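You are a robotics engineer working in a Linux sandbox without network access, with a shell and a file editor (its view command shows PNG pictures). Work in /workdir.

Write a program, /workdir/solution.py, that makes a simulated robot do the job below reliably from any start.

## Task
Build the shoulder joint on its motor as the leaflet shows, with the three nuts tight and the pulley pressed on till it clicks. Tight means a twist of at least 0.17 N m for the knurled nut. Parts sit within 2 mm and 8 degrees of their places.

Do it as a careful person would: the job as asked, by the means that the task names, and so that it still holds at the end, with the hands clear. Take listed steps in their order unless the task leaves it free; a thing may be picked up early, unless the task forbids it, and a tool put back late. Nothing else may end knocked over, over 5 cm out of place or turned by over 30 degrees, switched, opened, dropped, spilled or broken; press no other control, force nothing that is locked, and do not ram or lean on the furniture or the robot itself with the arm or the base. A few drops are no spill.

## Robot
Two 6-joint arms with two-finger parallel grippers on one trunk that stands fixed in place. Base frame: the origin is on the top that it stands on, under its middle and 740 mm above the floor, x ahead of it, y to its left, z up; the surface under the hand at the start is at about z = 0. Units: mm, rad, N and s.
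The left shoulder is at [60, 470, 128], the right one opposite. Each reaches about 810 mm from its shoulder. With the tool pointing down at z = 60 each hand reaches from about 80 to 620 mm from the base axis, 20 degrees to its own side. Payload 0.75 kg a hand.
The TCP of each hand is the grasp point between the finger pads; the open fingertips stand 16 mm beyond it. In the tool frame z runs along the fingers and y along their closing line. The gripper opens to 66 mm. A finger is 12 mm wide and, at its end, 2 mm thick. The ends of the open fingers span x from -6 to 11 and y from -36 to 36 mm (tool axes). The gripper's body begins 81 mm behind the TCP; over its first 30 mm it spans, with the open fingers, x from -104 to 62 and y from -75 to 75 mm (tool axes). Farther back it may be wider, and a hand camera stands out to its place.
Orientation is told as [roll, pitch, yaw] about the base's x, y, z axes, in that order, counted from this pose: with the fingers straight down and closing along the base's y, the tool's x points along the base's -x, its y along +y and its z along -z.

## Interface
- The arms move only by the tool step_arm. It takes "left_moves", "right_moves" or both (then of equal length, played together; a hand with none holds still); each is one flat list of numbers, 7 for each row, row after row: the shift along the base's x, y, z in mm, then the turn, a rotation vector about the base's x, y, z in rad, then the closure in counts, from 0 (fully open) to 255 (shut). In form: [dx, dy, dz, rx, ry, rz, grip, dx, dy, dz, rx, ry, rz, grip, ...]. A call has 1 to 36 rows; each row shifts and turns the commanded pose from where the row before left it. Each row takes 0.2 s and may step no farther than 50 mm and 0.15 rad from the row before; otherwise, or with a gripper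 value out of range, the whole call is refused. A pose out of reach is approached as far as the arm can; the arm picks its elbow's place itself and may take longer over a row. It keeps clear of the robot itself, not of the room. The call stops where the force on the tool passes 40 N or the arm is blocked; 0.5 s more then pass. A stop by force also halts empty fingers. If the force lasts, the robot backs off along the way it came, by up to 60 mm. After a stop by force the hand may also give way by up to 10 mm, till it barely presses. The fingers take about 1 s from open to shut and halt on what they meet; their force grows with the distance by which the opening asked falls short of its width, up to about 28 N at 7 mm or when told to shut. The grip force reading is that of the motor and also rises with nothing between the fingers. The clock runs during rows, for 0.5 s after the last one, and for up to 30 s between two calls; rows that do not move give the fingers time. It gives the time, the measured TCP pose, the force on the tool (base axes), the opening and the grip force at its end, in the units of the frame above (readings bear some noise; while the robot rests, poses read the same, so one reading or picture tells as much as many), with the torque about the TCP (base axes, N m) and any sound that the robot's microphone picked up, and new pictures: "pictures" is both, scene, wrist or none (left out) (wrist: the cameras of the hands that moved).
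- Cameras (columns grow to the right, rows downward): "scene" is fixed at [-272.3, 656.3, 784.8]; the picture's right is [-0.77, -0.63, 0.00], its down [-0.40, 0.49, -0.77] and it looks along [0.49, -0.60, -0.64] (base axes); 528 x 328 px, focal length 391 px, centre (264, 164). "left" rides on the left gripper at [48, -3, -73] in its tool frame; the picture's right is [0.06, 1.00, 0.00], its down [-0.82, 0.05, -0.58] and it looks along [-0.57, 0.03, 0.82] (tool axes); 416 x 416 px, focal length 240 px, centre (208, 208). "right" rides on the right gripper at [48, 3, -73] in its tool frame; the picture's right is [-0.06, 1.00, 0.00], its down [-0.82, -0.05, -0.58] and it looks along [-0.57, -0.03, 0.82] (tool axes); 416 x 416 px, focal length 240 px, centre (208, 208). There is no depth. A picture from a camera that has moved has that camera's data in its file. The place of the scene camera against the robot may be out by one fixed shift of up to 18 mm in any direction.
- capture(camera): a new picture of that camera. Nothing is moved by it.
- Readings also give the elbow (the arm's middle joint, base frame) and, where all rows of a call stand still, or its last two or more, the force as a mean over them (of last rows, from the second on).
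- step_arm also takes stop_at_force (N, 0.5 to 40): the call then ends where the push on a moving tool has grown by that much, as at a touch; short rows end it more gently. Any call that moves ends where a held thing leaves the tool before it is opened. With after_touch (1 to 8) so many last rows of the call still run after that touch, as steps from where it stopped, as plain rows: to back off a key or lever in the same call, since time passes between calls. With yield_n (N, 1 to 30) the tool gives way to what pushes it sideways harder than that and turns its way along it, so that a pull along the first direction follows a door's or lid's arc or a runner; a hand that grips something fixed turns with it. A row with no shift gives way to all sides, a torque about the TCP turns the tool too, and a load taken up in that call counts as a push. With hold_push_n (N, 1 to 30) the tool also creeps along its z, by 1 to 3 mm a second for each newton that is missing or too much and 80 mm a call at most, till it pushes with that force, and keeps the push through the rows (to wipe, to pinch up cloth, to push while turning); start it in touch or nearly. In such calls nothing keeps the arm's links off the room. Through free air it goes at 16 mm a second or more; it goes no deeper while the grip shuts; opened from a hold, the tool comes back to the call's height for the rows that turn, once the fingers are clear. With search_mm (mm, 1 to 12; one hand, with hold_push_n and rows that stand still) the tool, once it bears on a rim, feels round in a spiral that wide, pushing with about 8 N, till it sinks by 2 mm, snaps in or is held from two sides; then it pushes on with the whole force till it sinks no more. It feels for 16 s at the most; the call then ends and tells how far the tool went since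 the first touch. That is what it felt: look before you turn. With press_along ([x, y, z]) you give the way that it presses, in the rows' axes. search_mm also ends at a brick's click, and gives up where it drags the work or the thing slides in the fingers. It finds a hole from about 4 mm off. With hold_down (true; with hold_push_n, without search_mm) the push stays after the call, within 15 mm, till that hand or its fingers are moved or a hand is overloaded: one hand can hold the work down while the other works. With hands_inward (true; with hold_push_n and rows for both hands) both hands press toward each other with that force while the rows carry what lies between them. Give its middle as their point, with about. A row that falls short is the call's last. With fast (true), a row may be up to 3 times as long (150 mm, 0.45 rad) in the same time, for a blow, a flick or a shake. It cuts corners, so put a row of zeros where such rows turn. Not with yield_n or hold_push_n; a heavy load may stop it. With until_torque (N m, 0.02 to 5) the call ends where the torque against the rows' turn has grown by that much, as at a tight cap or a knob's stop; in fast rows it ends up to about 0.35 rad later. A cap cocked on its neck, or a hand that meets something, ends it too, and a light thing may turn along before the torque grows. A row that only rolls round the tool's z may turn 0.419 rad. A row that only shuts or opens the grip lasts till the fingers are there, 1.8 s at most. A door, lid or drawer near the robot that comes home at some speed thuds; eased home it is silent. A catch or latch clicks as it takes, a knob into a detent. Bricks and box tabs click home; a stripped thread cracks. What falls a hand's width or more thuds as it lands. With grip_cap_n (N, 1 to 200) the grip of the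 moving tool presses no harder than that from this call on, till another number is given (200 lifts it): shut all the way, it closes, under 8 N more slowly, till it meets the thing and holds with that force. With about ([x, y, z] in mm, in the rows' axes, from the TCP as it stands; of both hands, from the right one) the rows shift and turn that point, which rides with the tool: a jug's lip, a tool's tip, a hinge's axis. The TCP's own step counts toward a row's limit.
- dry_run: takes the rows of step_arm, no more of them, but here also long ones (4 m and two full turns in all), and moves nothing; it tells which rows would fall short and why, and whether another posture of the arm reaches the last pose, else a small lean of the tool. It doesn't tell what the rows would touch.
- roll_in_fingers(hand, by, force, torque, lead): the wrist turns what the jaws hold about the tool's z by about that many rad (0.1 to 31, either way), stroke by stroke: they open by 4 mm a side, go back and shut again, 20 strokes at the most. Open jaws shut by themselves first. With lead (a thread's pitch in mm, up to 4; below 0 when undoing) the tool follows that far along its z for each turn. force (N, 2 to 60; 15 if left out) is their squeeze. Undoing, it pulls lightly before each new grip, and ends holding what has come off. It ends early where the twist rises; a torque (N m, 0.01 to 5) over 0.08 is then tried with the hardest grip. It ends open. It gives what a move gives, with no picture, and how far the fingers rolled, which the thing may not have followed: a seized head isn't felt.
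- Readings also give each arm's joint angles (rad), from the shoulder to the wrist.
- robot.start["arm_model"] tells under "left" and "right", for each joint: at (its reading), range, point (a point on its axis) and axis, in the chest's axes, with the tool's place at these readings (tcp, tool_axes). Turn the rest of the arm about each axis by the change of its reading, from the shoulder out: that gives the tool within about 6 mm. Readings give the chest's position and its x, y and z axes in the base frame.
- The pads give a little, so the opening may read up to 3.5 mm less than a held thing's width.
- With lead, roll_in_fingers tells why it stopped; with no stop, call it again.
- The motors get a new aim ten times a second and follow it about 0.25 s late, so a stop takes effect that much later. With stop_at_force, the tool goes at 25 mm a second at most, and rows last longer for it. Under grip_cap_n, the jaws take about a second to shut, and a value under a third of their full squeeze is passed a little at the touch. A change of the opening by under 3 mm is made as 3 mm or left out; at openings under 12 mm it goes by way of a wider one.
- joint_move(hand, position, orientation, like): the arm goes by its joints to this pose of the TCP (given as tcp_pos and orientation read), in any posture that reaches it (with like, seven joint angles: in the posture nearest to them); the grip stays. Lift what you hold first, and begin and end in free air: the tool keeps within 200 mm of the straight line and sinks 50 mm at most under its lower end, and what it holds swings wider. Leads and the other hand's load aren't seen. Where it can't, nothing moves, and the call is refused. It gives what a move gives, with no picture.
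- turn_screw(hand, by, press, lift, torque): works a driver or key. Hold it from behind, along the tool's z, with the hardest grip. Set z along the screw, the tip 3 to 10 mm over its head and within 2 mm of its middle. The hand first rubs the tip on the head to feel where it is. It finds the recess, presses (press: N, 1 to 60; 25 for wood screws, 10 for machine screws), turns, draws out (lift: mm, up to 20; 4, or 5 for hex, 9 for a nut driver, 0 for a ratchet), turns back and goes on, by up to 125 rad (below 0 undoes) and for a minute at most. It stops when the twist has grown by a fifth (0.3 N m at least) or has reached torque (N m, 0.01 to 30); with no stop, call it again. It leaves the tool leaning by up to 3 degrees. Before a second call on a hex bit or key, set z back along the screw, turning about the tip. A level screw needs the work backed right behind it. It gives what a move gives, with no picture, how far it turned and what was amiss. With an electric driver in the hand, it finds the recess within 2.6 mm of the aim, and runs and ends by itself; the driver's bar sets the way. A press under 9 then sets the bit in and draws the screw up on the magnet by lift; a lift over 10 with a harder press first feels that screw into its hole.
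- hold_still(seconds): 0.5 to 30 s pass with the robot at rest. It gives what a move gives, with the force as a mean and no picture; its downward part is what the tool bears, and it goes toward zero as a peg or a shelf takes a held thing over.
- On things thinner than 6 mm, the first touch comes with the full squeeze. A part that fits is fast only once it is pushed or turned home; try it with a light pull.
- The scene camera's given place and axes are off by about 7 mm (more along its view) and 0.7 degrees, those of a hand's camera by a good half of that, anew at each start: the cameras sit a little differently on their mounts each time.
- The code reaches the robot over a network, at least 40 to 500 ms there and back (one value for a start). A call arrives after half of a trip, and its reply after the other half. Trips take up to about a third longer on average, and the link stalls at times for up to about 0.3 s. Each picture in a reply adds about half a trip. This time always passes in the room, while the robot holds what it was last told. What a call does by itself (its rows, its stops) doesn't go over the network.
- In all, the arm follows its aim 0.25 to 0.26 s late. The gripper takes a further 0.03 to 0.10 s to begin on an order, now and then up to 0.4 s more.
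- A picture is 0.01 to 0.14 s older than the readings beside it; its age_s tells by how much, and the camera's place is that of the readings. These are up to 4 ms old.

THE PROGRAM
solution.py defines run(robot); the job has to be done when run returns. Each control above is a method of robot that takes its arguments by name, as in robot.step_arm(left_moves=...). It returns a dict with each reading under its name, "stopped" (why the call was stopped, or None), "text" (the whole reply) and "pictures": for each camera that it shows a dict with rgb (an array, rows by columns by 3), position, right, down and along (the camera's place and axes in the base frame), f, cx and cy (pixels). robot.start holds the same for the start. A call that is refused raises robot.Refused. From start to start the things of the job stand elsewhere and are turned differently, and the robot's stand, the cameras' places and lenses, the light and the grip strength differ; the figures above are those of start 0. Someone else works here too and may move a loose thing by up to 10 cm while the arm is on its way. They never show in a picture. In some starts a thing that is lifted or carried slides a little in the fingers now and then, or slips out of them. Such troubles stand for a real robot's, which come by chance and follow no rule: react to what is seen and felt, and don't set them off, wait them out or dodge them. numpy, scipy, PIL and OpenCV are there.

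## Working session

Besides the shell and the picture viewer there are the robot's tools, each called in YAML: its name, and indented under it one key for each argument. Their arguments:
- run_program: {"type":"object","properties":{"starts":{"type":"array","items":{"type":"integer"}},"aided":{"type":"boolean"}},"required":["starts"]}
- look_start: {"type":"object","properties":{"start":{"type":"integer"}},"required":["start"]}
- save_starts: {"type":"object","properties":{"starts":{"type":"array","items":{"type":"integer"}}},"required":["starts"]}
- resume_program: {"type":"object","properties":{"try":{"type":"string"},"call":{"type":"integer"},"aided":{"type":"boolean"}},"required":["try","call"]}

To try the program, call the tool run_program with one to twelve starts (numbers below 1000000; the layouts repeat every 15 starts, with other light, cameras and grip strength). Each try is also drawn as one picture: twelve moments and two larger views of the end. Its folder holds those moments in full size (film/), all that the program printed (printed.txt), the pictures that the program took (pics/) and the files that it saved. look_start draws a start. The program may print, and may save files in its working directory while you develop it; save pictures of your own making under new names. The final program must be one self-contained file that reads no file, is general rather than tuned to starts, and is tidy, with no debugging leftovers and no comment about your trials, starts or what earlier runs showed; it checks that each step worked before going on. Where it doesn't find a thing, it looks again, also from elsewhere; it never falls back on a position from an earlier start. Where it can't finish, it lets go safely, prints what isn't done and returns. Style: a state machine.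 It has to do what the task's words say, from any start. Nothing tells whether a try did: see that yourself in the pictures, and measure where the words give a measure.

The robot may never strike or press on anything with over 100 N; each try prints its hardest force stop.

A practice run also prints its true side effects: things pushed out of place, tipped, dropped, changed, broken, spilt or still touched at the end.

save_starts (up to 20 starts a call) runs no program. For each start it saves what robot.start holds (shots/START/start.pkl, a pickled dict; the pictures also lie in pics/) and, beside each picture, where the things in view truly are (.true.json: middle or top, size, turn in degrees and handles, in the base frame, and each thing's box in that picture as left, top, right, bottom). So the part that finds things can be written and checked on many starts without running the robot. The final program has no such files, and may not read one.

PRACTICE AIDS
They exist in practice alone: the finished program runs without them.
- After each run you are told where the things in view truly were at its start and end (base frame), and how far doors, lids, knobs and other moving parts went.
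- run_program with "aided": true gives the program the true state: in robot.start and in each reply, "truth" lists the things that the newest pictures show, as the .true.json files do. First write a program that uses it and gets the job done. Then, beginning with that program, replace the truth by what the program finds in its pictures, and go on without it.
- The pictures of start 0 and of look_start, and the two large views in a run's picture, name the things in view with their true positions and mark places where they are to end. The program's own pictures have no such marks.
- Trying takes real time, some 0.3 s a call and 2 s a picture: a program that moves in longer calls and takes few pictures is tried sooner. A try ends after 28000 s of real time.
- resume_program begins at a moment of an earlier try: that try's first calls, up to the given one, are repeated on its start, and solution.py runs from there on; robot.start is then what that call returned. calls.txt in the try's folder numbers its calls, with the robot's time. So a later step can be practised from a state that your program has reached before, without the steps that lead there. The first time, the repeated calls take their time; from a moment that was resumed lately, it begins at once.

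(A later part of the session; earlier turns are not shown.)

View /workdir/tmp/m.png

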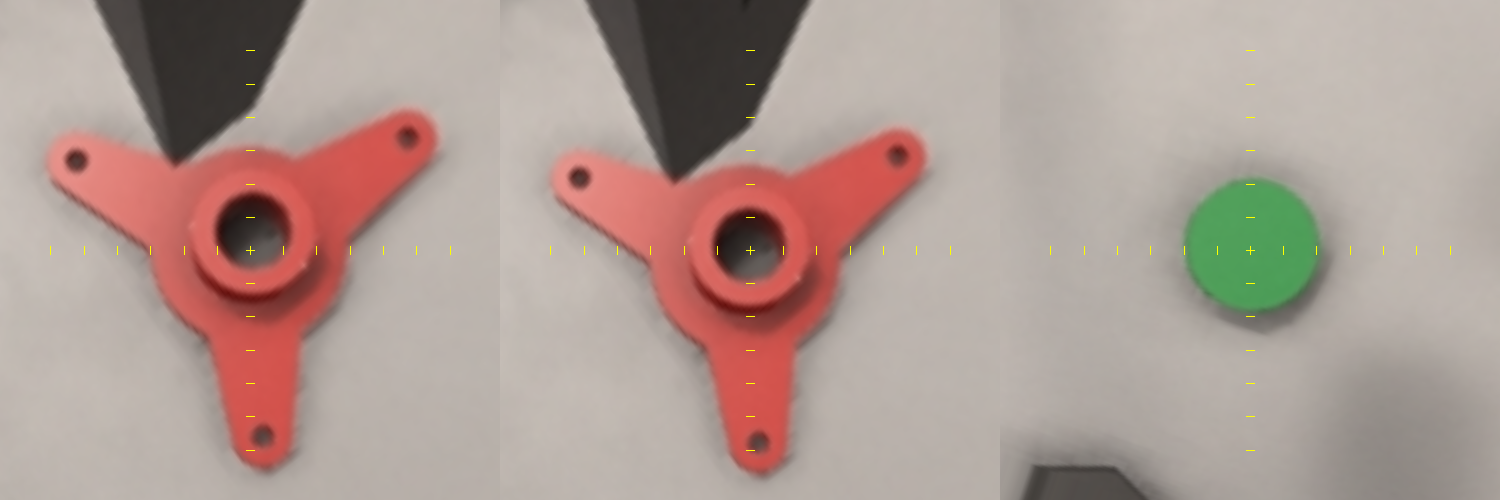

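```bash
cd /workdir/dev; ls; wc -l src/*; cat src/10_geom.py src/20_vision.py
```

```text
a1.py
a10.py
a11.py
a12.py
a13.py
a14.py
a15.py
a2.py
a3.py
a4.py
a5.py
a6.py
a7.py
a8.py
a9.py
build.sh
devhooks.py
e1.py
e2.py
e3.py
e4.py
e5.py
e6.py
e7.py
e8.py
kin.py
ld.py
lib.py
mont.py
pf.py
plot.py
src
t1.py
t10.py
t11.py
t12.py
t2.py
t3.py
t4.py
t5.py
t6.py
t7.py
t8.py
t9.py
vis0.py
xlib.py
   93 src/10_geom.py
  218 src/20_vision.py
   37 src/30_models.py
  155 src/40_arm.py
   58 src/50_calib.py
  561 total
"""Builds the cycloidal shoulder joint on its motor, guided by the two wrist cameras."""
import cv2
import numpy as np
from scipy.spatial.transform import Rotation

PI = np.pi
norm = np.linalg.norm


class Trouble(Exception):
    """A step did not have the effect it should have."""


# ---------------------------------------------------------------- geometry (mm, rad; poses are 4 x 4)

DOWN = np.diag([-1., 1., -1.])


def rot(v):
    return cv2.Rodrigues(np.array(v, float))[0]


def rotvec(R):
    return Rotation.from_matrix(R).as_rotvec()


def frame(at=(0, 0, 0), R=None):
    T = np.eye(4)
    T[:3, 3] = at
    if R is not None:
        T[:3, :3] = R
    return T


def inv(T):
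    return frame(-T[:3, :3].T @ T[:3, 3], T[:3, :3].T)


def app(T, P):
    return np.asarray(P, float) @ T[:3, :3].T + T[:3, 3]


def bump(x):
    return frame(x[:3], rot(x[3:]))


def diff(T):
    return np.r_[T[:3, 3], rotvec(T[:3, :3])]


def upright(at, yaw=0.):
    return frame(at, rot([0, 0, yaw]))


def hanging(at, heading, pitch=0.):
    """Pose of a tool with its fingers down and its camera looking along the heading."""
    return frame(at, rot([0, 0, heading]) @ rot([0, pitch, 0]) @ DOWN)


def raised(T, dz):
    return frame((0, 0, dz)) @ T


def yaw_of(T):
    return np.arctan2(-T[0, 1], T[1, 1])


def tilt_of(T):
    return np.arccos(min(1., abs(T[2, 2])))


def bearing(v):
    return np.arctan2(v[1], v[0])


def polar(r, angle, z=0.):
    return np.array([r * np.cos(angle), r * np.sin(angle), z])


def wrap(angle, period=2 * PI):
    return (angle + period / 2) % period - period / 2


def gap_xy(a, b):
    return norm(a[:2, 3] - b[:2, 3])


def least_squares(residual, x, rounds=6):
    for _ in range(rounds):
        r = residual(x)
        A = np.array([residual(x + 1e-5 * e) - r for e in np.eye(len(x))]).T / 1e-5
        x = x - np.linalg.lstsq(A, r, rcond=None)[0]
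    return x


# ---------------------------------------------------------------- fitting models to the edges in a picture

class Shape:
    """Edges of a thing in its own frame, and upright cylinders that hide what lies behind them."""

    def __init__(self):
        self.points = np.zeros((0, 3))
        self.along = np.zeros((0, 3))
        self.solids = []
        self.sides = []

    def curve(self, points, along):
        self.points = np.vstack([self.points, points])
        self.along = np.vstack([self.along, along / norm(along, axis=1)[:, None]])
        return self

    def ring(self, r, z, x=0., y=0., start=0., end=2 * PI):
        n = max(3, int((end - start) * round(r + .01) / .8))
        a = start + (np.arange(n) + .5) / n * (end - start)
        return self.curve(np.c_[x + r * np.cos(a), y + r * np.sin(a), z + 0 * a], np.c_[-np.sin(a), np.cos(a), 0 * a])

    def line(self, a, b, n):
        a, b = np.array(a, float), np.array(b, float)
        return self.curve(a + np.linspace(.1, .9, n)[:, None] * (b - a), np.tile(b - a, (n, 1)))

    def solid(self, r, z0, z1, x=0., y=0.):
        self.solids.append((x, y, r, z0, z1))
        return self

    def post(self, r, z0, z1, x=0., y=0.):
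        self.sides.append((x, y, r, z0, z1))
        return self.solid(r, z0, z1, x, y)

    def add(self, other, T, edges=True):
        def moved(cylinders):
            return [(*app(T, (x, y, 0))[:2], r, z0 + T[2, 3], z1 + T[2, 3]) for x, y, r, z0, z1 in cylinders]
        self.solids += moved(other.solids)
        if edges:
            self.sides += moved(other.sides)
            self.curve(app(T, other.points), other.along @ T[:3, :3].T)
        return self

    def hides(self, points, eye, grow=0.):
        if not self.solids:
            return np.zeros(len(points), bool)
        x, y, r, z0, z1 = np.array(self.solids).T
        d = eye - points
        ta = (z0 + .05 - grow - points[:, 2:]) / (d[:, 2:] + 1e-9)
        tb = (z1 - .05 + grow - points[:, 2:]) / (d[:, 2:] + 1e-9)
        lo, hi = np.maximum(np.minimum(ta, tb), 0), np.minimum(np.maximum(ta, tb), 1)
        ox, oy = points[:, :1] - x, points[:, 1:2] - y
        t = np.clip(-(ox * d[:, :1] + oy * d[:, 1:2]) / ((d[:, :2] ** 2).sum(1)[:, None] + 1e-9), lo, hi)
        return ((lo < hi) & (np.hypot(ox + t * d[:, :1], oy + t * d[:, 1:2]) < r - .05 + grow)).any(1)

    def all_edges(self, eye):
        points, along = [self.points], [self.along]
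        for x, y, r, z0, z1 in self.sides:
            d = np.hypot(eye[0] - x, eye[1] - y)
            if d > 1.3 * r:
                z = np.linspace(z0 + .5, z1 - .5, int(round(z1 - z0) * d / norm(eye) / .8) + 1)
                for side in (-1, 1):
                    a = np.arctan2(eye[1] - y, eye[0] - x) + side * np.arccos(r / d)
                    points.append(np.c_[x + r * np.cos(a) + 0 * z, y + r * np.sin(a) + 0 * z, z])
                    along.append(np.tile([0., 0., -side], (len(z), 1)))
        return np.vstack(points), np.vstack(along)


class Fit:
    """A pose found in a picture: how well the edges agree (0 to 1) and how firmly they fix it."""

    def __init__(self, pose, score=0., count=0, firmness=None):
        self.pose, self.score, self.count, self.firmness = pose, score, count, firmness


class Picture:
    def __init__(self, shot, pose):
        self.pose = pose
        self.f = shot['f']
        self.centre = np.array([shot['cx'], shot['cy']]) - .5
        self.image = cv2.GaussianBlur(np.asarray(shot['rgb']).astype(np.float32), (0, 0), .5)
        grey = self.image.mean(2)
        self.noise = max(.35, 1.5 * np.median(abs(np.diff(grey, axis=1))))
        self.hidden = np.zeros(grey.shape, np.uint8)
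        self.in_front = []

    def project(self, points):
        q = app(inv(self.pose), points)
        return q[..., :2] / np.maximum(q[..., 2:], 1) * self.f + self.centre

    def sample(self, uv):
        uv = uv.astype(np.float32)
        return cv2.remap(self.image, uv[..., 0], uv[..., 1], cv2.INTER_LINEAR, borderMode=cv2.BORDER_REPLICATE)

    def hide(self, points):
        hull = cv2.convexHull(np.round(self.project(points)).astype(np.int32))
        cv2.fillConvexPoly(self.hidden, hull, 1)
        cv2.polylines(self.hidden, [hull], True, 1, 6)

    def shows(self, points):
        uv = self.project(points)
        size = np.array(self.hidden.shape[::-1])
        ij = np.clip(np.round(uv), 0, size - 1).astype(int)
        ok = (uv > 3).all(1) & (uv < size - 4).all(1) & (self.hidden[ij[:, 1], ij[:, 0]] == 0)
        for shape, T in self.in_front:
            ok &= ~shape.hides(app(inv(T), points), app(inv(T), self.pose[:3, 3]), 1.)
        return ok

    def outline(self, shape, T):
        """The visible edge points of a shape, their pixels and their normals in the picture."""
        eye = app(inv(T), self.pose[:3, 3])
        points, along = shape.all_edges(eye)
        ok = self.shows(app(T, points))
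        ok[ok] = ~shape.hides(points[ok], eye)
        points, along = points[ok], along[ok]
        uv = self.project(app(T, points))
        t = self.project(app(T, points + .01 * along)) - uv
        t /= norm(t, axis=1)[:, None] + 1e-12
        return points, uv, np.c_[t[:, 1], -t[:, 0]]

    def nearest_edges(self, uv, normal, reach):
        """How far along each normal the likeliest edge lies, and how clear it is."""
        k = int(np.ceil(4.4 * reach)) + 3
        s = np.arange(-k, k + 1) * .5
        across = uv[:, None] + s[:, None] * normal[:, None]
        side = (normal[:, ::-1] * [-1, 1])[:, None]
        profile = (self.sample(across - side) + self.sample(across) + self.sample(across + side)) / 3
        slope = norm(profile[:, 2:] - profile[:, :-2], axis=2) / 1.73
        a, b, c = slope[:, :-2], slope[:, 1:-1], slope[:, 2:]
        peak = (b >= a) & (b > c)
        offset = np.where(peak, s[2:-2] + .25 * (a - c) / np.minimum(a - 2 * b + c, -1e-6), 0)
        clear = peak * b ** 2 / (b ** 2 + (5 * self.noise) ** 2)
        best = (clear * b ** .3 * np.exp(-.5 * (offset / reach) ** 2)).argmax(1)
        return offset[np.arange(len(uv)), best], clear[np.arange(len(uv)), best]

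    def leverage(self, T, points, normal):
        """Pixels that each edge point moves along its normal for a small change of the pose."""
        seen = inv(self.pose) @ T
        q = app(seen, points)
        g = self.f * np.c_[normal / q[:, 2:], -(normal * q[:, :2]).sum(1) / q[:, 2] ** 2] @ seen[:3, :3]
        return np.c_[g, np.cross(points, g)]

    def fit(self, shape, T, spread, prior=None, reaches=(3, 2, 1.5, 1, 1, .8)):
        """Refines pose T; spread tells how far each of its six parts may stray from the prior."""
        prior = T if prior is None else prior
        hold = np.diag(np.asarray(spread, float) ** -2)
        for reach in reaches:
            points, uv, normal = self.outline(shape, T)
            if len(points) < 12:
                return Fit(T)
            offset, clear = self.nearest_edges(uv, normal, reach)
            A = self.leverage(T, points, normal)
            strayed, x = diff(inv(prior) @ T), np.zeros(6)
            for _ in range(4):
                weight = clear / (1 + ((offset - A @ x) / (.5 * reach)) ** 2) ** 2
                firmness = A.T @ (A * weight[:, None])
                x = np.linalg.solve(firmness + hold, A.T @ (weight * offset) - hold @ strayed)
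            T = T @ bump(x)
        return Fit(T, float((clear * np.exp(-((offset - A @ x) / .85) ** 2)).mean()), len(points), firmness)

    def slide(self, shape, T, reach):
        """Shifts pose T across the picture, by up to reach pixels, to where its outline matches best."""
        points, uv, normal = self.outline(shape, T)
        if len(points) < 12:
            return T
        soft = cv2.GaussianBlur(self.image, (0, 0), .7)
        gx, gy = cv2.Sobel(soft, -1, 1, 0) / 8, cv2.Sobel(soft, -1, 0, 1) / 8
        votes = np.zeros((2 * reach + 1,) * 2, np.float32)
        sector = np.round(np.arctan2(normal[:, 1], normal[:, 0]) / (PI / 8)).astype(int) % 8
        for k in set(sector):
            c, s = float(np.cos(k * PI / 8)), float(np.sin(k * PI / 8))
            edge = np.maximum(norm(gx * c + gy * s, axis=2) - norm(gy * c - gx * s, axis=2), 0)
            edge = (edge / (edge + 4 * self.noise) * (self.hidden == 0)).astype(np.float32)
            edge = np.pad(cv2.GaussianBlur(edge, (0, 0), 1), reach)
            for u, v in np.round(uv[sector == k]).astype(int):
                votes += edge[v:v + 2 * reach + 1, u:u + 2 * reach + 1]
        v, u = np.unravel_index(votes.argmax(), votes.shape)
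        depth = app(inv(self.pose) @ T, points)[:, 2].mean()
        return frame(self.pose[:3, :2] @ [u - reach, v - reach] * depth / self.f) @ T


class Plan:
    """A picture redrawn as seen from straight above, true to scale at one height."""

    def __init__(self, picture, z, middle, half, cell=1.):
        self.z, self.cell = z, cell
        self.corner = np.array(middle[:2]) - half
        steps = np.arange(0, 2 * half, cell)
        x, y = np.meshgrid(self.corner[0] + steps, self.corner[1] + steps)
        points = np.dstack([x, y, z + 0 * x])
        self.image = picture.sample(picture.project(points))
        self.valid = picture.shows(points.reshape(-1, 3)).reshape(x.shape).astype(np.float32)
        gx, gy = cv2.Sobel(self.image, -1, 1, 0) / 8, cv2.Sobel(self.image, -1, 0, 1) / 8
        cos2, sin2 = (gx * gx - gy * gy).sum(2), (2 * gx * gy).sum(2)
        damp = self.valid / (np.hypot(cos2, sin2) + 3 * (2 * picture.noise) ** 2)
        self.cos2, self.sin2 = cos2 * damp, sin2 * damp

    def kernel(self, inner, outer):
        steps = np.arange(-int(outer / self.cell) - 1, int(outer / self.cell) + 2) * self.cell
        x, y = np.meshgrid(steps, steps)
        r = np.hypot(x, y)
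        k = np.clip(np.minimum(r - inner, outer - r) / self.cell + .5, 0, 1)
        return k / k.sum(), np.arctan2(y, x)

    def roundness(self, r):
        """For each cell, how much of a circle of radius r round it is an edge."""
        k, angle = self.kernel(r - self.cell, r + self.cell)
        return cv2.filter2D(self.cos2, -1, k * np.cos(2 * angle)) + cv2.filter2D(self.sin2, -1, k * np.sin(2 * angle))

    def colour(self, inner, outer):
        return cv2.filter2D(self.image, -1, self.kernel(inner, outer)[0])

    def peaks(self, score, least, apart):
        size = 2 * int(apart / self.cell) + 1
        rows, cols = np.nonzero((score >= cv2.dilate(score, np.ones((size, size)))) & (score > least))
        found = [(float(score[i, j]), np.r_[self.corner + np.array([j, i]) * self.cell, self.z]) for i, j in zip(rows, cols)]
        return sorted(found, key=lambda item: -item[0])
```

```bash
cd /workdir/dev; cat src/30_models.py src/40_arm.py src/50_calib.py
```

```text
# ---------------------------------------------------------------- the things

PLATE = 43.6
PINS = [polar(35, k * PI / 3) for k in range(6)]
STUDS = [polar(58, k * 2 * PI / 3) for k in range(3)]


def motor_shape():
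    """Origin in the middle of the plate's top; the triangle and the shaft's flat face -y."""
    shape = Shape().ring(67.52, -.29)
    mark = [(0, -46.3, .37), (-5.85, -61.9, .37), (5.85, -61.9, .37)]
    for k in range(3):
        shape.line(mark[k], mark[k - 1], 16)
    for x, y, _ in PINS:
        shape.post(2.9, 0, 20.8, x, y).ring(2.9, 0, x, y).ring(1.75, 21.92, x, y)
    for x, y, _ in STUDS:
        shape.post(2.9, 0, 40.4, x, y).ring(2.9, 0, x, y).ring(2., 41.35, x, y)
    return shape.solid(4.5, 0, 26)


def finger_corners(gap, side, height):
    """The cross-section of a finger, so high above its tip, in the tool frame."""
    inner, outer = side * (gap / 2 + .1 * height), side * (gap / 2 + 1.55 + .457 * height)
    far, near, z = -1.08 - .36 * height, 8.88 + .192 * height, 16 - height
    return np.array([[far, inner, z], [near, inner, z], [near, outer, z], [far, outer, z]])


def finger_shape(gap):
    shape = Shape()
    for side in (-1, 1):
        tip = finger_corners(gap, side, 0)
        shape.line(tip[0], tip[1], 20)
        shape.line(tip[0], finger_corners(gap, side, 42)[0], 50)
        shape.line(tip[2], finger_corners(gap, side, 27)[2], 40)
    return shape


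# ---------------------------------------------------------------- an arm

JOINTS = [0, 1, 3, 4, 5, 6]
REACH = 603.


class Arm:
    """Moves one tool to true poses: corrects the joints' zero errors and leads their friction."""

    def __init__(self, robot, hand):
        self.robot, self.hand = robot, hand
        start = robot.start
        model, chest = start['arm_model'][hand], np.round(start['chest position'])
        self.q0 = np.array(model['at'])[JOINTS]
        self.pivots = np.array(model['point'])[JOINTS] + chest
        self.axes = np.array([a / norm(a) for a in np.array(model['axis'])[JOINTS]])
        self.tool0 = frame(model['tcp'] + chest, Rotation.from_matrix(np.transpose(model['tool_axes'])).as_matrix())
        self.shoulder = self.pivots[1]
        self.wrist = app(inv(self.tool0), self.pivots[4])
        self.zero = np.zeros(6)
        self.trim = np.zeros((2, 6))
        self.way = np.ones(6, int)
        self.counts = 0
        self.take(start)
        shot = start['pictures'][hand]
        axes = Rotation.from_matrix(np.transpose([shot['right'], shot['down'], shot['along']])).as_matrix()
        self.mount = self.given_mount = inv(self.reading) @ frame(shot['position'], axes)
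        self.aim, self.goal = self.reading, self.q

    def chain(self, q):
        """The tool's pose at these joint angles, and its Jacobian."""
        T, pivots, axes = np.eye(4), [], []
        for pivot, axis, angle in zip(self.pivots, self.axes, q - self.q0):
            pivots.append(app(T, pivot))
            axes.append(T[:3, :3] @ axis)
            R = rot(axis * angle)
            T = T @ frame(pivot - R @ pivot, R)
        T = T @ self.tool0
        return T, np.vstack([np.cross(axes, T[:3, 3] - pivots).T, np.transpose(axes)])

    def solve(self, T, q):
        for _ in range(40):
            now, jacobian = self.chain(q)
            step = np.linalg.solve(jacobian, np.r_[T[:3, 3] - now[:3, 3], rotvec(T[:3, :3] @ now[:3, :3].T)])
            q = q + step * min(1, .25 / (abs(step).max() + 1e-12))
            if abs(step).max() < 1e-4:
                return q
        raise Trouble('a pose is out of reach')

    def take(self, reply):
        def value(name):
            return np.array(reply[f'{self.hand}_{name}'], float)
        self.reply = reply
        self.reading = frame(value('tcp_pos'), Rotation.from_euler('xyz', value('orientation')).as_matrix() @ DOWN)
        self.q = self.solve(self.reading, value('joint angles')[JOINTS])
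        self.gap = float(value('finger_gap'))

    @property
    def pose(self):
        return self.chain(self.q + self.zero)[0]

    def spare(self, T):
        """How much farther than to pose T the arm could stretch."""
        return REACH - norm(app(T, self.wrist) - self.shoulder)

    def heading(self, at):
        return bearing(np.asarray(at)[:2] - self.shoulder[:2])

    def lead(self, q, way):
        """How far the command has to be ahead of each joint for it to move the given way (0 back, 1 on)."""
        reach = norm((app(self.chain(q)[0], self.wrist) - self.shoulder)[:2])
        sag = np.array([0, 6.7 - .057 * reach, -9, 0, 0, 0])
        friction = np.array([4.5, .7 + .026 * reach, 9.5, 3, 3, 5])
        return (sag + (2 * way - 1) * friction) / 1000 + self.trim[way, range(6)]

    def between(self, A, B, ease):
        """Poses from A to B, swinging round the shoulder and slowing down towards the end."""
        def split(T):
            v, heading = T[:3, 3] - self.shoulder, self.heading(T[:3, 3])
            lean = rotvec(rot([0, 0, -yaw_of(T)]) @ T[:3, :3] @ DOWN)
            return np.r_[heading, norm(v[:2]), v[2], wrap(yaw_of(T) - heading), lean]
        a, b = split(A), split(B)
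        d = b - a
        length = max(norm([d[0] * max(a[1], b[1]), d[1], d[2]]), 280 * norm(np.r_[d[0] + d[3], d[4:]]), 280 * abs(d[3]), 1e-6)
        marks, step = [0.], 1.5 if ease else 20.
        while marks[-1] + 1.3 * step < length:
            marks.append(marks[-1] + step)
            step = min(2.2 * step, 30., max(8., .7 * (length - marks[-1])))
        for mark in marks[::-1]:
            c = b - d * mark / length
            yield frame(self.shoulder + polar(c[1], c[0], c[2]), rot([0, 0, c[0] + c[3]]) @ rot(c[4:]) @ DOWN)

    def send(self, aims, look=False, **options):
        rows = []
        for aim in aims:
            shift, turn = aim[:3, 3] - self.aim[:3, 3], rotvec(aim[:3, :3] @ self.aim[:3, :3].T)
            n = int(max(norm(shift) / 49, norm(turn) / .145)) + 1
            rows += [[*(shift / n), *(turn / n), self.counts]] * n
            self.aim = aim
        while rows:
            batch, rows = rows[:36], rows[36:]
            if look and not rows:
                options['pictures'] = 'wrist'
            self.take(self.robot.step_arm(**{self.hand + '_moves': np.ravel(batch).tolist()}, **options))
            if self.reply['stopped'] or 'out of reach' in self.reply['text']:
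                self.aim, self.goal = self.reading, self.q
                raise Trouble(f"the {self.hand} arm stopped short ({self.reply['stopped'] or 'out of reach'})")

    def move(self, *poses, look=False, free=True, **options):
        """Goes through the poses; in free air it learns the friction from where it ends."""
        q, last, aims = self.q, self.pose, []
        pushed = np.zeros(6, bool)
        for k, pose in enumerate(poses):
            for T in self.between(last, pose, k == len(poses) - 1):
                new = self.solve(T, q + self.zero) - self.zero
                moving = abs(new - q) > 4e-4
                self.way = np.where(moving, new > q, self.way).astype(int)
                pushed |= moving
                aims.append(self.chain(new + self.lead(new, self.way))[0])
                q = np.where(moving, new, q)
            last = pose
        self.goal = new
        self.send(aims + aims[-1:], look, **options)
        if free:
            self.trim[self.way, range(6)] += pushed * .8 * np.clip(self.goal - self.q, -.004, .004)

    def miss(self, pose, point=(0, 0, 16)):
        return app(pose, point) - app(self.pose, point)

    def settle(self, pose, within=.3):
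        for _ in range(5):
            if norm(self.miss(pose)) < within and norm(diff(inv(pose) @ self.pose)[3:]) < .02 * within:
                break
            self.move(pose)

    def grip(self, gap, **options):
        self.counts = float(np.clip((66.5 - gap) / .26, 0, 255))
        self.send([self.aim], **options)

    def picture(self, masked=True):
        if self.hand not in self.reply.get('pictures', {}):
            self.send([self.aim], look=True)
        tool = self.pose
        picture = Picture(self.reply['pictures'][self.hand], tool @ self.mount)
        for side in (-1, 1) * masked:
            picture.hide(app(tool, np.vstack([finger_corners(self.gap, side, h) for h in (0, 74)])))
        return picture

    def viewpoint(self, at, distance, roll=0., pitch=0., row=-35.):
        """The tool pose whose camera has this point so far away, so many pixels below its middle."""
        T = hanging((0, 0, 0), self.heading(at) + roll, pitch)
        ray = np.array([0, row / 240, 1])
        return frame(at - app(T @ self.mount, ray / norm(ray) * distance)) @ T


# ---------------------------------------------------------------- calibration on the fingers and the motor

def find_mount(arm):
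    """Finds where the camera sits from the outline of the fingers at several openings."""
    poses, weights = [], []
    for gap in (16, 40, 66):
        arm.grip(gap)
        arm.send([arm.aim], look=True)
        picture, shape = arm.picture(masked=False), finger_shape(arm.gap)
        fits = []
        for depth in (-5, 0, 5):
            T = picture.slide(shape, frame(picture.pose[:3, 2] * depth) @ arm.pose, 30)
            fits.append(picture.fit(shape, T, (6, 6, 6, .004, .004, .004), arm.pose, (6, 4, 3, 2, 1.5, 1, 1)))
        fit = max(fits, key=lambda f: f.score)
        if fit.score > .4:
            poses.append(inv(fit.pose) @ picture.pose)
            weights.append(fit.firmness)
    return list(zip(poses, weights))


def find_motor(picture, near, rough):
    """Looks for the motor's rim round a point, then fits its pins, studs and triangle."""
    plan = Plan(picture, PLATE, near, 260 if rough else 190, 2.)
    score = np.max([plan.roundness(r) for r in (62, 64.7, 67.5, 70.3, 73)], 0)
    shape, best = motor_shape(), Fit(None)
    spread = (20, 20, 20, .08, .08, 1)
    for _, at in plan.peaks(score, .2, 30)[:2]:
        fits = [picture.fit(shape, upright(at, yaw), spread, reaches=(5, 4, 3, 2, 1.5, 1)) for yaw in np.arange(15) * 2 * PI / 45]
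        T = max(fits, key=lambda f: f.score).pose
        fits = [picture.fit(shape, T @ upright((0, 0, 0), k * PI / 3), spread) for k in range(6)]
        best = max(fits + [best], key=lambda f: f.score)
    return best


def root(firmness, floor):
    """Square root of an information matrix, trusted no further than floor."""
    spread = np.linalg.inv(firmness + 1e-9 * np.eye(6)) + np.diag(np.square(floor))
    return np.linalg.inv(np.linalg.cholesky(spread))


def adjust(arm, mounts, views):
    """Solves for the joints' zero errors, the camera's mount and the motor's pose."""
    mounts = [(T, root(firmness, [.15] * 3 + [.004] * 3)) for T, firmness in mounts]
    views = [(q, seen, root(firmness, [.2] * 3 + [.001] * 3)) for q, seen, firmness in views]
    first = arm.chain(views[0][0])[0] @ arm.mount @ views[0][1]
    spread = np.r_[.015, .015, .015, .05, .05, .05, 5, 5, 5, .008, .008, .008]

    def residual(x):
        mount, motor = arm.given_mount @ bump(x[6:12]), upright((x[12], x[13], PLATE), x[14])
        parts = [x[:12] / spread] + [w @ diff(T @ inv(mount)) for T, w in mounts]
        parts += [w @ diff(inv(arm.chain(q + x[:6])[0] @ mount @ seen) @ motor) for q, seen, w in views]
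        return np.concatenate(parts)
    x = least_squares(residual, np.r_[np.zeros(12), first[:2, 3], yaw_of(first)])
    arm.zero, arm.mount = x[:6], arm.given_mount @ bump(x[6:12])
    errors = norm(residual(x)[12 + 6 * len(mounts):].reshape(-1, 6), axis=1)
    return upright((x[12], x[13], PLATE), x[14]), errors
```

```bash
cd /workdir/dev; cat build.sh devhooks.py e5.py ld.py pf.py; ls /workdir /workdir/runs
```

```text
#!/bin/bash
cd /workdir/dev; cat src/*.py > lib.py
if [ -z "$1" ]; then cp lib.py ../solution.py; else cat lib.py devhooks.py "$@" > ../solution.py; fi
python3 -c "import ast;ast.parse(open('/workdir/solution.py').read())"


# ---- development only
import pickle as _pickle, time as _time
LOG = []; NOTES = []
class Proxy:
    def __init__(s, r): s._r = r; s.start = r.start; s.Refused = r.Refused; s.n = 0; s.truth = {}; s._see(r.start)
    def _see(s, rep):
        if rep.get('truth') is not None: s.lasttruth = rep['truth']
    def __getattr__(s, name):
        f = getattr(s._r, name)
        def g(**k):
            rep = f(**k); s.n += 1; s._see(rep)
            LOG.append(dict(n=s.n, name=name, args=k, reply={a: b for a, b in rep.items() if a != 'pictures'}, pics=list(rep.get('pictures') or [])))
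            return rep
        return g
def note(tag, **k): NOTES.append(dict(tag=tag, n=len(LOG), **k))
def dump(): _pickle.dump(dict(log=LOG, notes=NOTES), open('log.pkl', 'wb'))
_move = Arm.move
def _lmove(s, *p, **k):
    q0 = s.q; _move(s, *p, **k)
    note('move', hand=s.hand, q0=q0, q=s.q, goal=s.goal, way=s.way.copy(), cmd=s.solve(s.aim, s.q), free=k.get('free', True), miss=s.miss(p[-1]), trim=s.trim.copy())
Arm.move = _lmove
_picture = Arm.picture
def _lpicture(s, *a, **k):
    p = _picture(s, *a, **k); p.n = len(LOG); p.hand = s.hand
    note('pic', hand=s.hand, q=s.q, gap=s.gap, pose=p.pose, zero=s.zero, mount=s.mount, f=p.f); return p
Arm.picture = _lpicture
np.set_printoptions(precision=2, suppress=True, linewidth=200)

def calibrate(arm):
    side = np.sign(arm.shoulder[1])
    T = hanging((230, side * 250, 230), -side * .9)
    arm.take(arm.robot.joint_move(hand=arm.hand, position=T[:3, 3].tolist(), orientation=[0., 0., float(yaw_of(T))]))
    arm.aim = T
    mounts = find_mount(arm)
    arm.mount = mounts[-1][0]
    near = np.array([190, 0, PLATE])
    arm.move(arm.viewpoint(near, 260, row=-70), look=True)
    t0=_time.time()
    p = arm.picture(); fit = find_motor(p, near, True)
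    print(arm.hand, 'mounts', len(mounts), 'motor', fit.score, fit.pose[:3, 3], np.degrees(yaw_of(fit.pose)),_time.time()-t0)
    views = [(arm.q, inv(p.pose) @ fit.pose, fit.firmness)]
    motor, err = adjust(arm, mounts, views)
    for dist, roll, pitch in ((190, 0, 0), (180, 1.2, 0), (170, 0, -.3), (180, -1.2, 0), (175, 0, .15)):
        T = arm.viewpoint(motor[:3, 3], dist, roll, pitch, -55)
        arm.move(T, look=True); p = arm.picture(); shape = motor_shape()
        fit = p.fit(shape, p.slide(shape, motor, 25), (8, 8, 8, .03, .03, .05), motor)
        print('  view', T[:3, 3], round(arm.spare(T)), round(fit.score, 2), diff(inv(motor) @ fit.pose) * [1, 1, 1, 57, 57, 57])
        if fit.score > .45: views.append((arm.q, inv(p.pose) @ fit.pose, fit.firmness)); motor, err = adjust(arm, mounts, views)
    print('zero', arm.zero * 1000, 'mount', diff(inv(arm.given_mount) @ arm.mount) * [1, 1, 1, 57, 57, 57], 'err', err, motor[:3, 3], np.degrees(yaw_of(motor)))
    note('calib', hand=arm.hand, mounts=mounts, views=views, zero=arm.zero, mount=arm.mount, motor=motor)
    return motor

def run(robot):
    robot = Proxy(robot)
    try:
        for hand, names in (('left', ['orange cam', 'blue cam', 'knurled nut', 'nylon washer', 'brass roller', 'spacer sleeve']), ('right', ['three-armed cover', 'pulley', 'blue lobed disc', 'orange lobed disc', 'output hub'])):
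            arm = Arm(robot, hand); motor = calibrate(arm); side = np.sign(arm.shoulder[1]); known = []
            for at in ((270, 90), (60, 170), (290, 280), (110, 290)):
                at = np.array([at[0], side * at[1], 0.])
                arm.move(arm.viewpoint(at, 310, 0, .12, -110), look=True); arm.picture(); note('survey', hand=hand); known += robot.lasttruth
            for name in names:
                c = [t for t in known if name in t['name']]
                if not c: print('no', name, {t['name'] for t in known}); continue
                t = c[-1]; at = np.array([*t['centre'][:2], t['foot_top_z'][1]])
                for k, (dist, roll, pitch) in enumerate(((135, 0, 0), (120, 1., 0), (120, -1., 0), (118, 0, .45), (125, 0, 0))):
                    if 'cover' in name or 'hub' in name: dist += 15
                    T = arm.viewpoint(at, dist, roll, pitch, -50)
                    if norm(at[:2]) < 170 and pitch: continue
                    T = raised(T, max(0, (70 if norm(T[:2, 3] - motor[:2, 3]) > 120 else 110) - T[2, 3]) if t['centre'][1] * side < 330 and hand == 'left' else 0)
                    if k == 0: arm.move(raised(arm.pose, max(0, 170 - arm.pose[2, 3])), raised(T, 170 - T[2, 3]), T, look=True)
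                    else: arm.move(T, look=True)
                    arm.picture(); note('close', hand=hand, name=name, truth=robot.lasttruth, at=at)
                arm.settle(raised(T, -3))
            arm.move(raised(arm.pose, 200 - arm.pose[2, 3]), hanging((280, side * 380, 230), -side * .4))
    finally:
        dump()
from lib import *
import pickle,glob,json,time
from PIL import Image
np.set_printoptions(precision=2,suppress=True,linewidth=220)
class Run:
    def __init__(s,name):
        s.dir=sorted(glob.glob(f'/workdir/runs/{name}*'))[0];d=pickle.load(open(s.dir+'/log.pkl','rb'));s.log,s.notes=d['log'],d['notes']
        fs=sorted(glob.glob(s.dir+'/pics/*.png'),key=lambda f:int(f.split('/')[-1].split('_')[0]));s.file={}
        for h in('left','right','scene'):
            ns=[l['n'] for l in s.log if h in l['pics']];f=[x for x in fs if x.endswith(h+'.png')]
            if ns: s.file.update({(n,h):x for n,x in zip(ns,f[len(f)-len(ns):])})
    def tags(s,tag,**k): return [n for n in s.notes if n['tag']==tag and all(n.get(a)==b for a,b in k.items())]
    def pic(s,n,masked=True):
        note=[x for x in s.tags('pic') if x['n']==n][-1]
        p=Picture(dict(rgb=np.array(Image.open(s.file[n,note['hand']]).convert('RGB')),f=note['f'],cx=208,cy=208),note['pose']);p.note=note;p.n=n
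        p.tool=note['pose']@inv(note['mount'])
        for side in(-1,1)*masked: p.hide(app(p.tool,np.vstack([finger_corners(note['gap'],side,h) for h in(0,74)])))
        return p
def draw(p,items=(),scale=3,at=None,half=70,mask=False):
    im=np.clip(p.image,0,255).astype(np.uint8)
    if mask: im=np.where(p.hidden[...,None]>0,im//2+np.array([0,0,90],np.uint8),im)
    im=cv2.resize(im,None,fx=scale,fy=scale,interpolation=cv2.INTER_CUBIC)
    for shape,T in items:
        P,uv,n=p.outline(shape,T)
        if len(P)==0: continue
        d,w=p.nearest_edges(uv,n,.8);w=w*np.exp(-(d/.85)**2)
        for q,k in zip(uv,w): im[tuple(np.round((q+.5)*scale-.5).astype(int)[::-1])]=(255*(1-k),255*k,0)
    if at is not None:
        u,v=np.round(p.project(np.array(at,float))*scale).astype(int);h=int(half*scale);im=np.pad(im,((h,h),(h,h),(0,0)));u=int(np.clip(u,0,416*scale));v=int(np.clip(v,0,416*scale));im=im[v:v+2*h,u:u+2*h]
    im=np.ascontiguousarray(im[::-1,::-1]);cv2.putText(im,str(getattr(p,'n','')),(3,14),0,.5,(255,255,0));return im
def sheet(ims,cols,fn='/workdir/tmp/m.png'):
    ims=list(ims);h=max(i.shape[0] for i in ims);w=max(i.shape[1] for i in ims);ims=[np.pad(i,((0,h-i.shape[0]),(0,w-i.shape[1]),(0,0))) for i in ims]
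    while len(ims)%cols: ims.append(np.zeros_like(ims[0]))
    cv2.imwrite(fn,np.vstack([np.hstack(ims[i:i+cols]) for i in range(0,len(ims),cols)])[...,::-1])
from ld import *
def pfit(make,par,groups,prior={},iters=10,zs=1.,show=None,start=4):
    """groups: list of (pictures, pose). Fits shape parameters, one pose a group and a small camera error a picture."""
    keys=list(par);v=np.array([par[k] for k in keys],float);v0=v.copy();K=len(keys)
    poses=[T for _,T in groups];z0=[T[2,3] for T in poses];views=[(g,p) for g,(ps,_) in enumerate(groups) for p in ps];cam=np.zeros((len(views),6))
    for it in range(iters):
        N=K+6*len(groups)+6*len(views);H=np.zeros((N,N));b=np.zeros(N);sc=[]
        for i,k in enumerate(keys): w=1/prior.get(k,3)**2;H[i,i]+=w;b[i]-=w*(v[i]-v0[i])
        for g,T in enumerate(poses):
            sl=slice(K+6*g,K+6*g+6);W=np.diag(1/np.array([20,20,zs,.004,.004,1])**2);H[sl,sl]+=W;b[sl]-=W@diff(inv(upright((*T[:2,3],z0[g]),yaw_of(T)))@T)
        S=make(**dict(zip(keys,v)));Sd=[make(**dict(zip(keys,v+1e-4*e))) for e in np.eye(K)];reach=max(.8,start*.7**it)
        for k,(g,p) in enumerate(views):
            T=poses[g]@bump(cam[k]);P,uv,n=p.outline(S,T);sg=slice(K+6*g,K+6*g+6);sv=slice(K+6*len(groups)+6*k,K+6*len(groups)+6*k+6)
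            W=np.diag(1/np.array([.3,.3,.2,.002,.002,.002])**2);H[sv,sv]+=W;b[sv]-=W@cam[k]
            if len(P)<10: continue
            eye=app(inv(T),p.pose[:3,3]);A0=S.all_edges(eye)[0]
            from scipy.spatial import cKDTree
            j=cKDTree(A0).query(P)[1];d,w=p.nearest_edges(uv,n,reach);sc.append((w*np.exp(-(d/.85)**2)).mean());w=w/(1+(d/(.6*reach))**2)**2
            L=p.leverage(T,P,n);A=np.zeros((len(P),N));A[:,sg]=L;A[:,sv]=L
            for i in range(K):
                A1=Sd[i].all_edges(eye)[0]
                if len(A1)==len(A0): A[:,i]=(L[:,:3]*(A1-A0)[j]).sum(1)/1e-4
            H+=A.T@(A*w[:,None]);b+=A.T@(w*d)
        x=np.linalg.solve(H,b);v+=x[:K];poses=[T@bump(x[K+6*g:K+6*g+6]) for g,T in enumerate(poses)];cam+=x[K+6*len(groups):].reshape(-1,6)
    sd=np.sqrt(np.diag(np.linalg.inv(H)))
    print(', '.join('%s=%.2f(%.2f)'%t for t in zip(keys,v,sd)),'| dz',np.array([T[2,3] for T in poses])-z0,'yaw',np.degrees([yaw_of(T) for T in poses]),'scores',np.array(sc))
    return S,[(p,poses[g]@bump(cam[k])) for k,(g,p) in enumerate(views)]
def locate(ps,shape,at,yaws,reach=60):
    best=Fit(None)
    for yaw in yaws:
        T=upright(at,yaw);T=ps[0].slide(shape,T,reach);c=ps[0].pose[:3,3];T[:3,3]=c+(T[:3,3]-c)*(at[2]-c[2])/(T[2,3]-c[2])
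        f=ps[0].fit(shape,T,(5,5,1,.003,.003,.3));best=max(best,f,key=lambda f:f.score)
    T=best.pose;T[2,3]=at[2];return T
def groups(runs,name,shape,yaws,z):
    G=[]
    for R in runs:
        C=[n for n in R.tags('close') if name in n['name']]
        if C: ps=[R.pic(n['n']) for n in C];G.append((ps,locate(ps,shape,np.r_[C[0]['at'][:2],z],yaws)))
    return G
def tube(r,h,bore,ch=0): return Shape().post(r,0,h-ch).ring(r,0).ring(r,h-ch).ring(bore,h)
def cam(e,r,h,bore,flat,m0,m1,mw,mz):
    a=np.arccos(flat/bore);w=bore*np.sin(a)
    s=Shape().post(r,0,h,e).ring(r,0,e).ring(r,h,e).ring(bore,h,start=-PI/2+a,end=1.5*PI-a)
    s.line((-w,-flat,h),(-mw-.3,-flat,h),2).line((w,-flat,h),(mw+.3,-flat,h),2)
    return s.line((-mw,-m0,h+mz),(-mw,-m1,h+mz),10).line((mw,-m0,h+mz),(mw,-m1,h+mz),10).line((-mw,-m1,h+mz),(mw,-m1,h+mz),3)
def lobes(R,rr,e,n=220):
    t=np.arange(n)*2*PI/n;c=R*np.exp(1j*t)-e*np.exp(6j*t);d=1j*(R*np.exp(1j*t)-6*e*np.exp(6j*t));d/=abs(d);c=c+1j*d*rr
    return np.c_[c.real,c.imag,0*t],np.c_[d.real,d.imag,0*t]
def disc(rr,e,h,bore,rh,hr,ha):
    P,D=lobes(35,rr,e);s=Shape().curve(P+[0,0,h],D).ring(bore,h)
    for k in range(5): x,y,_=polar(rh,ha+k*2*PI/5);s.ring(hr,h,x,y)
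    return s
def hub(rf,z0,z1,rs,z2,rt,z3,c2,c3,rp,pr,pz):
    s=Shape().post(rf,z0,z1).ring(rf,z0).ring(rf,z1).post(rs,z1,z2-c2).ring(rs,z1).ring(rs-c2,z2).post(rt,z2,z3-c3).ring(rt,z2).ring(rt-c3,z3)
    for k in range(5): x,y,_=polar(rp,k*2*PI/5);s.post(pr,pz,z0,x,y).ring(pr,pz,x,y)
    return s
/workdir:
dev
pics
runs
shots
solution.py
start0
tmp

/workdir/runs:
002_start1
003_start0
004_start0
005_start0
005_start4
005_start8
006_start1
006_start4
006_start8
007_start0
007_start4
007_start8
008_start8
009_start8
010_start8
```

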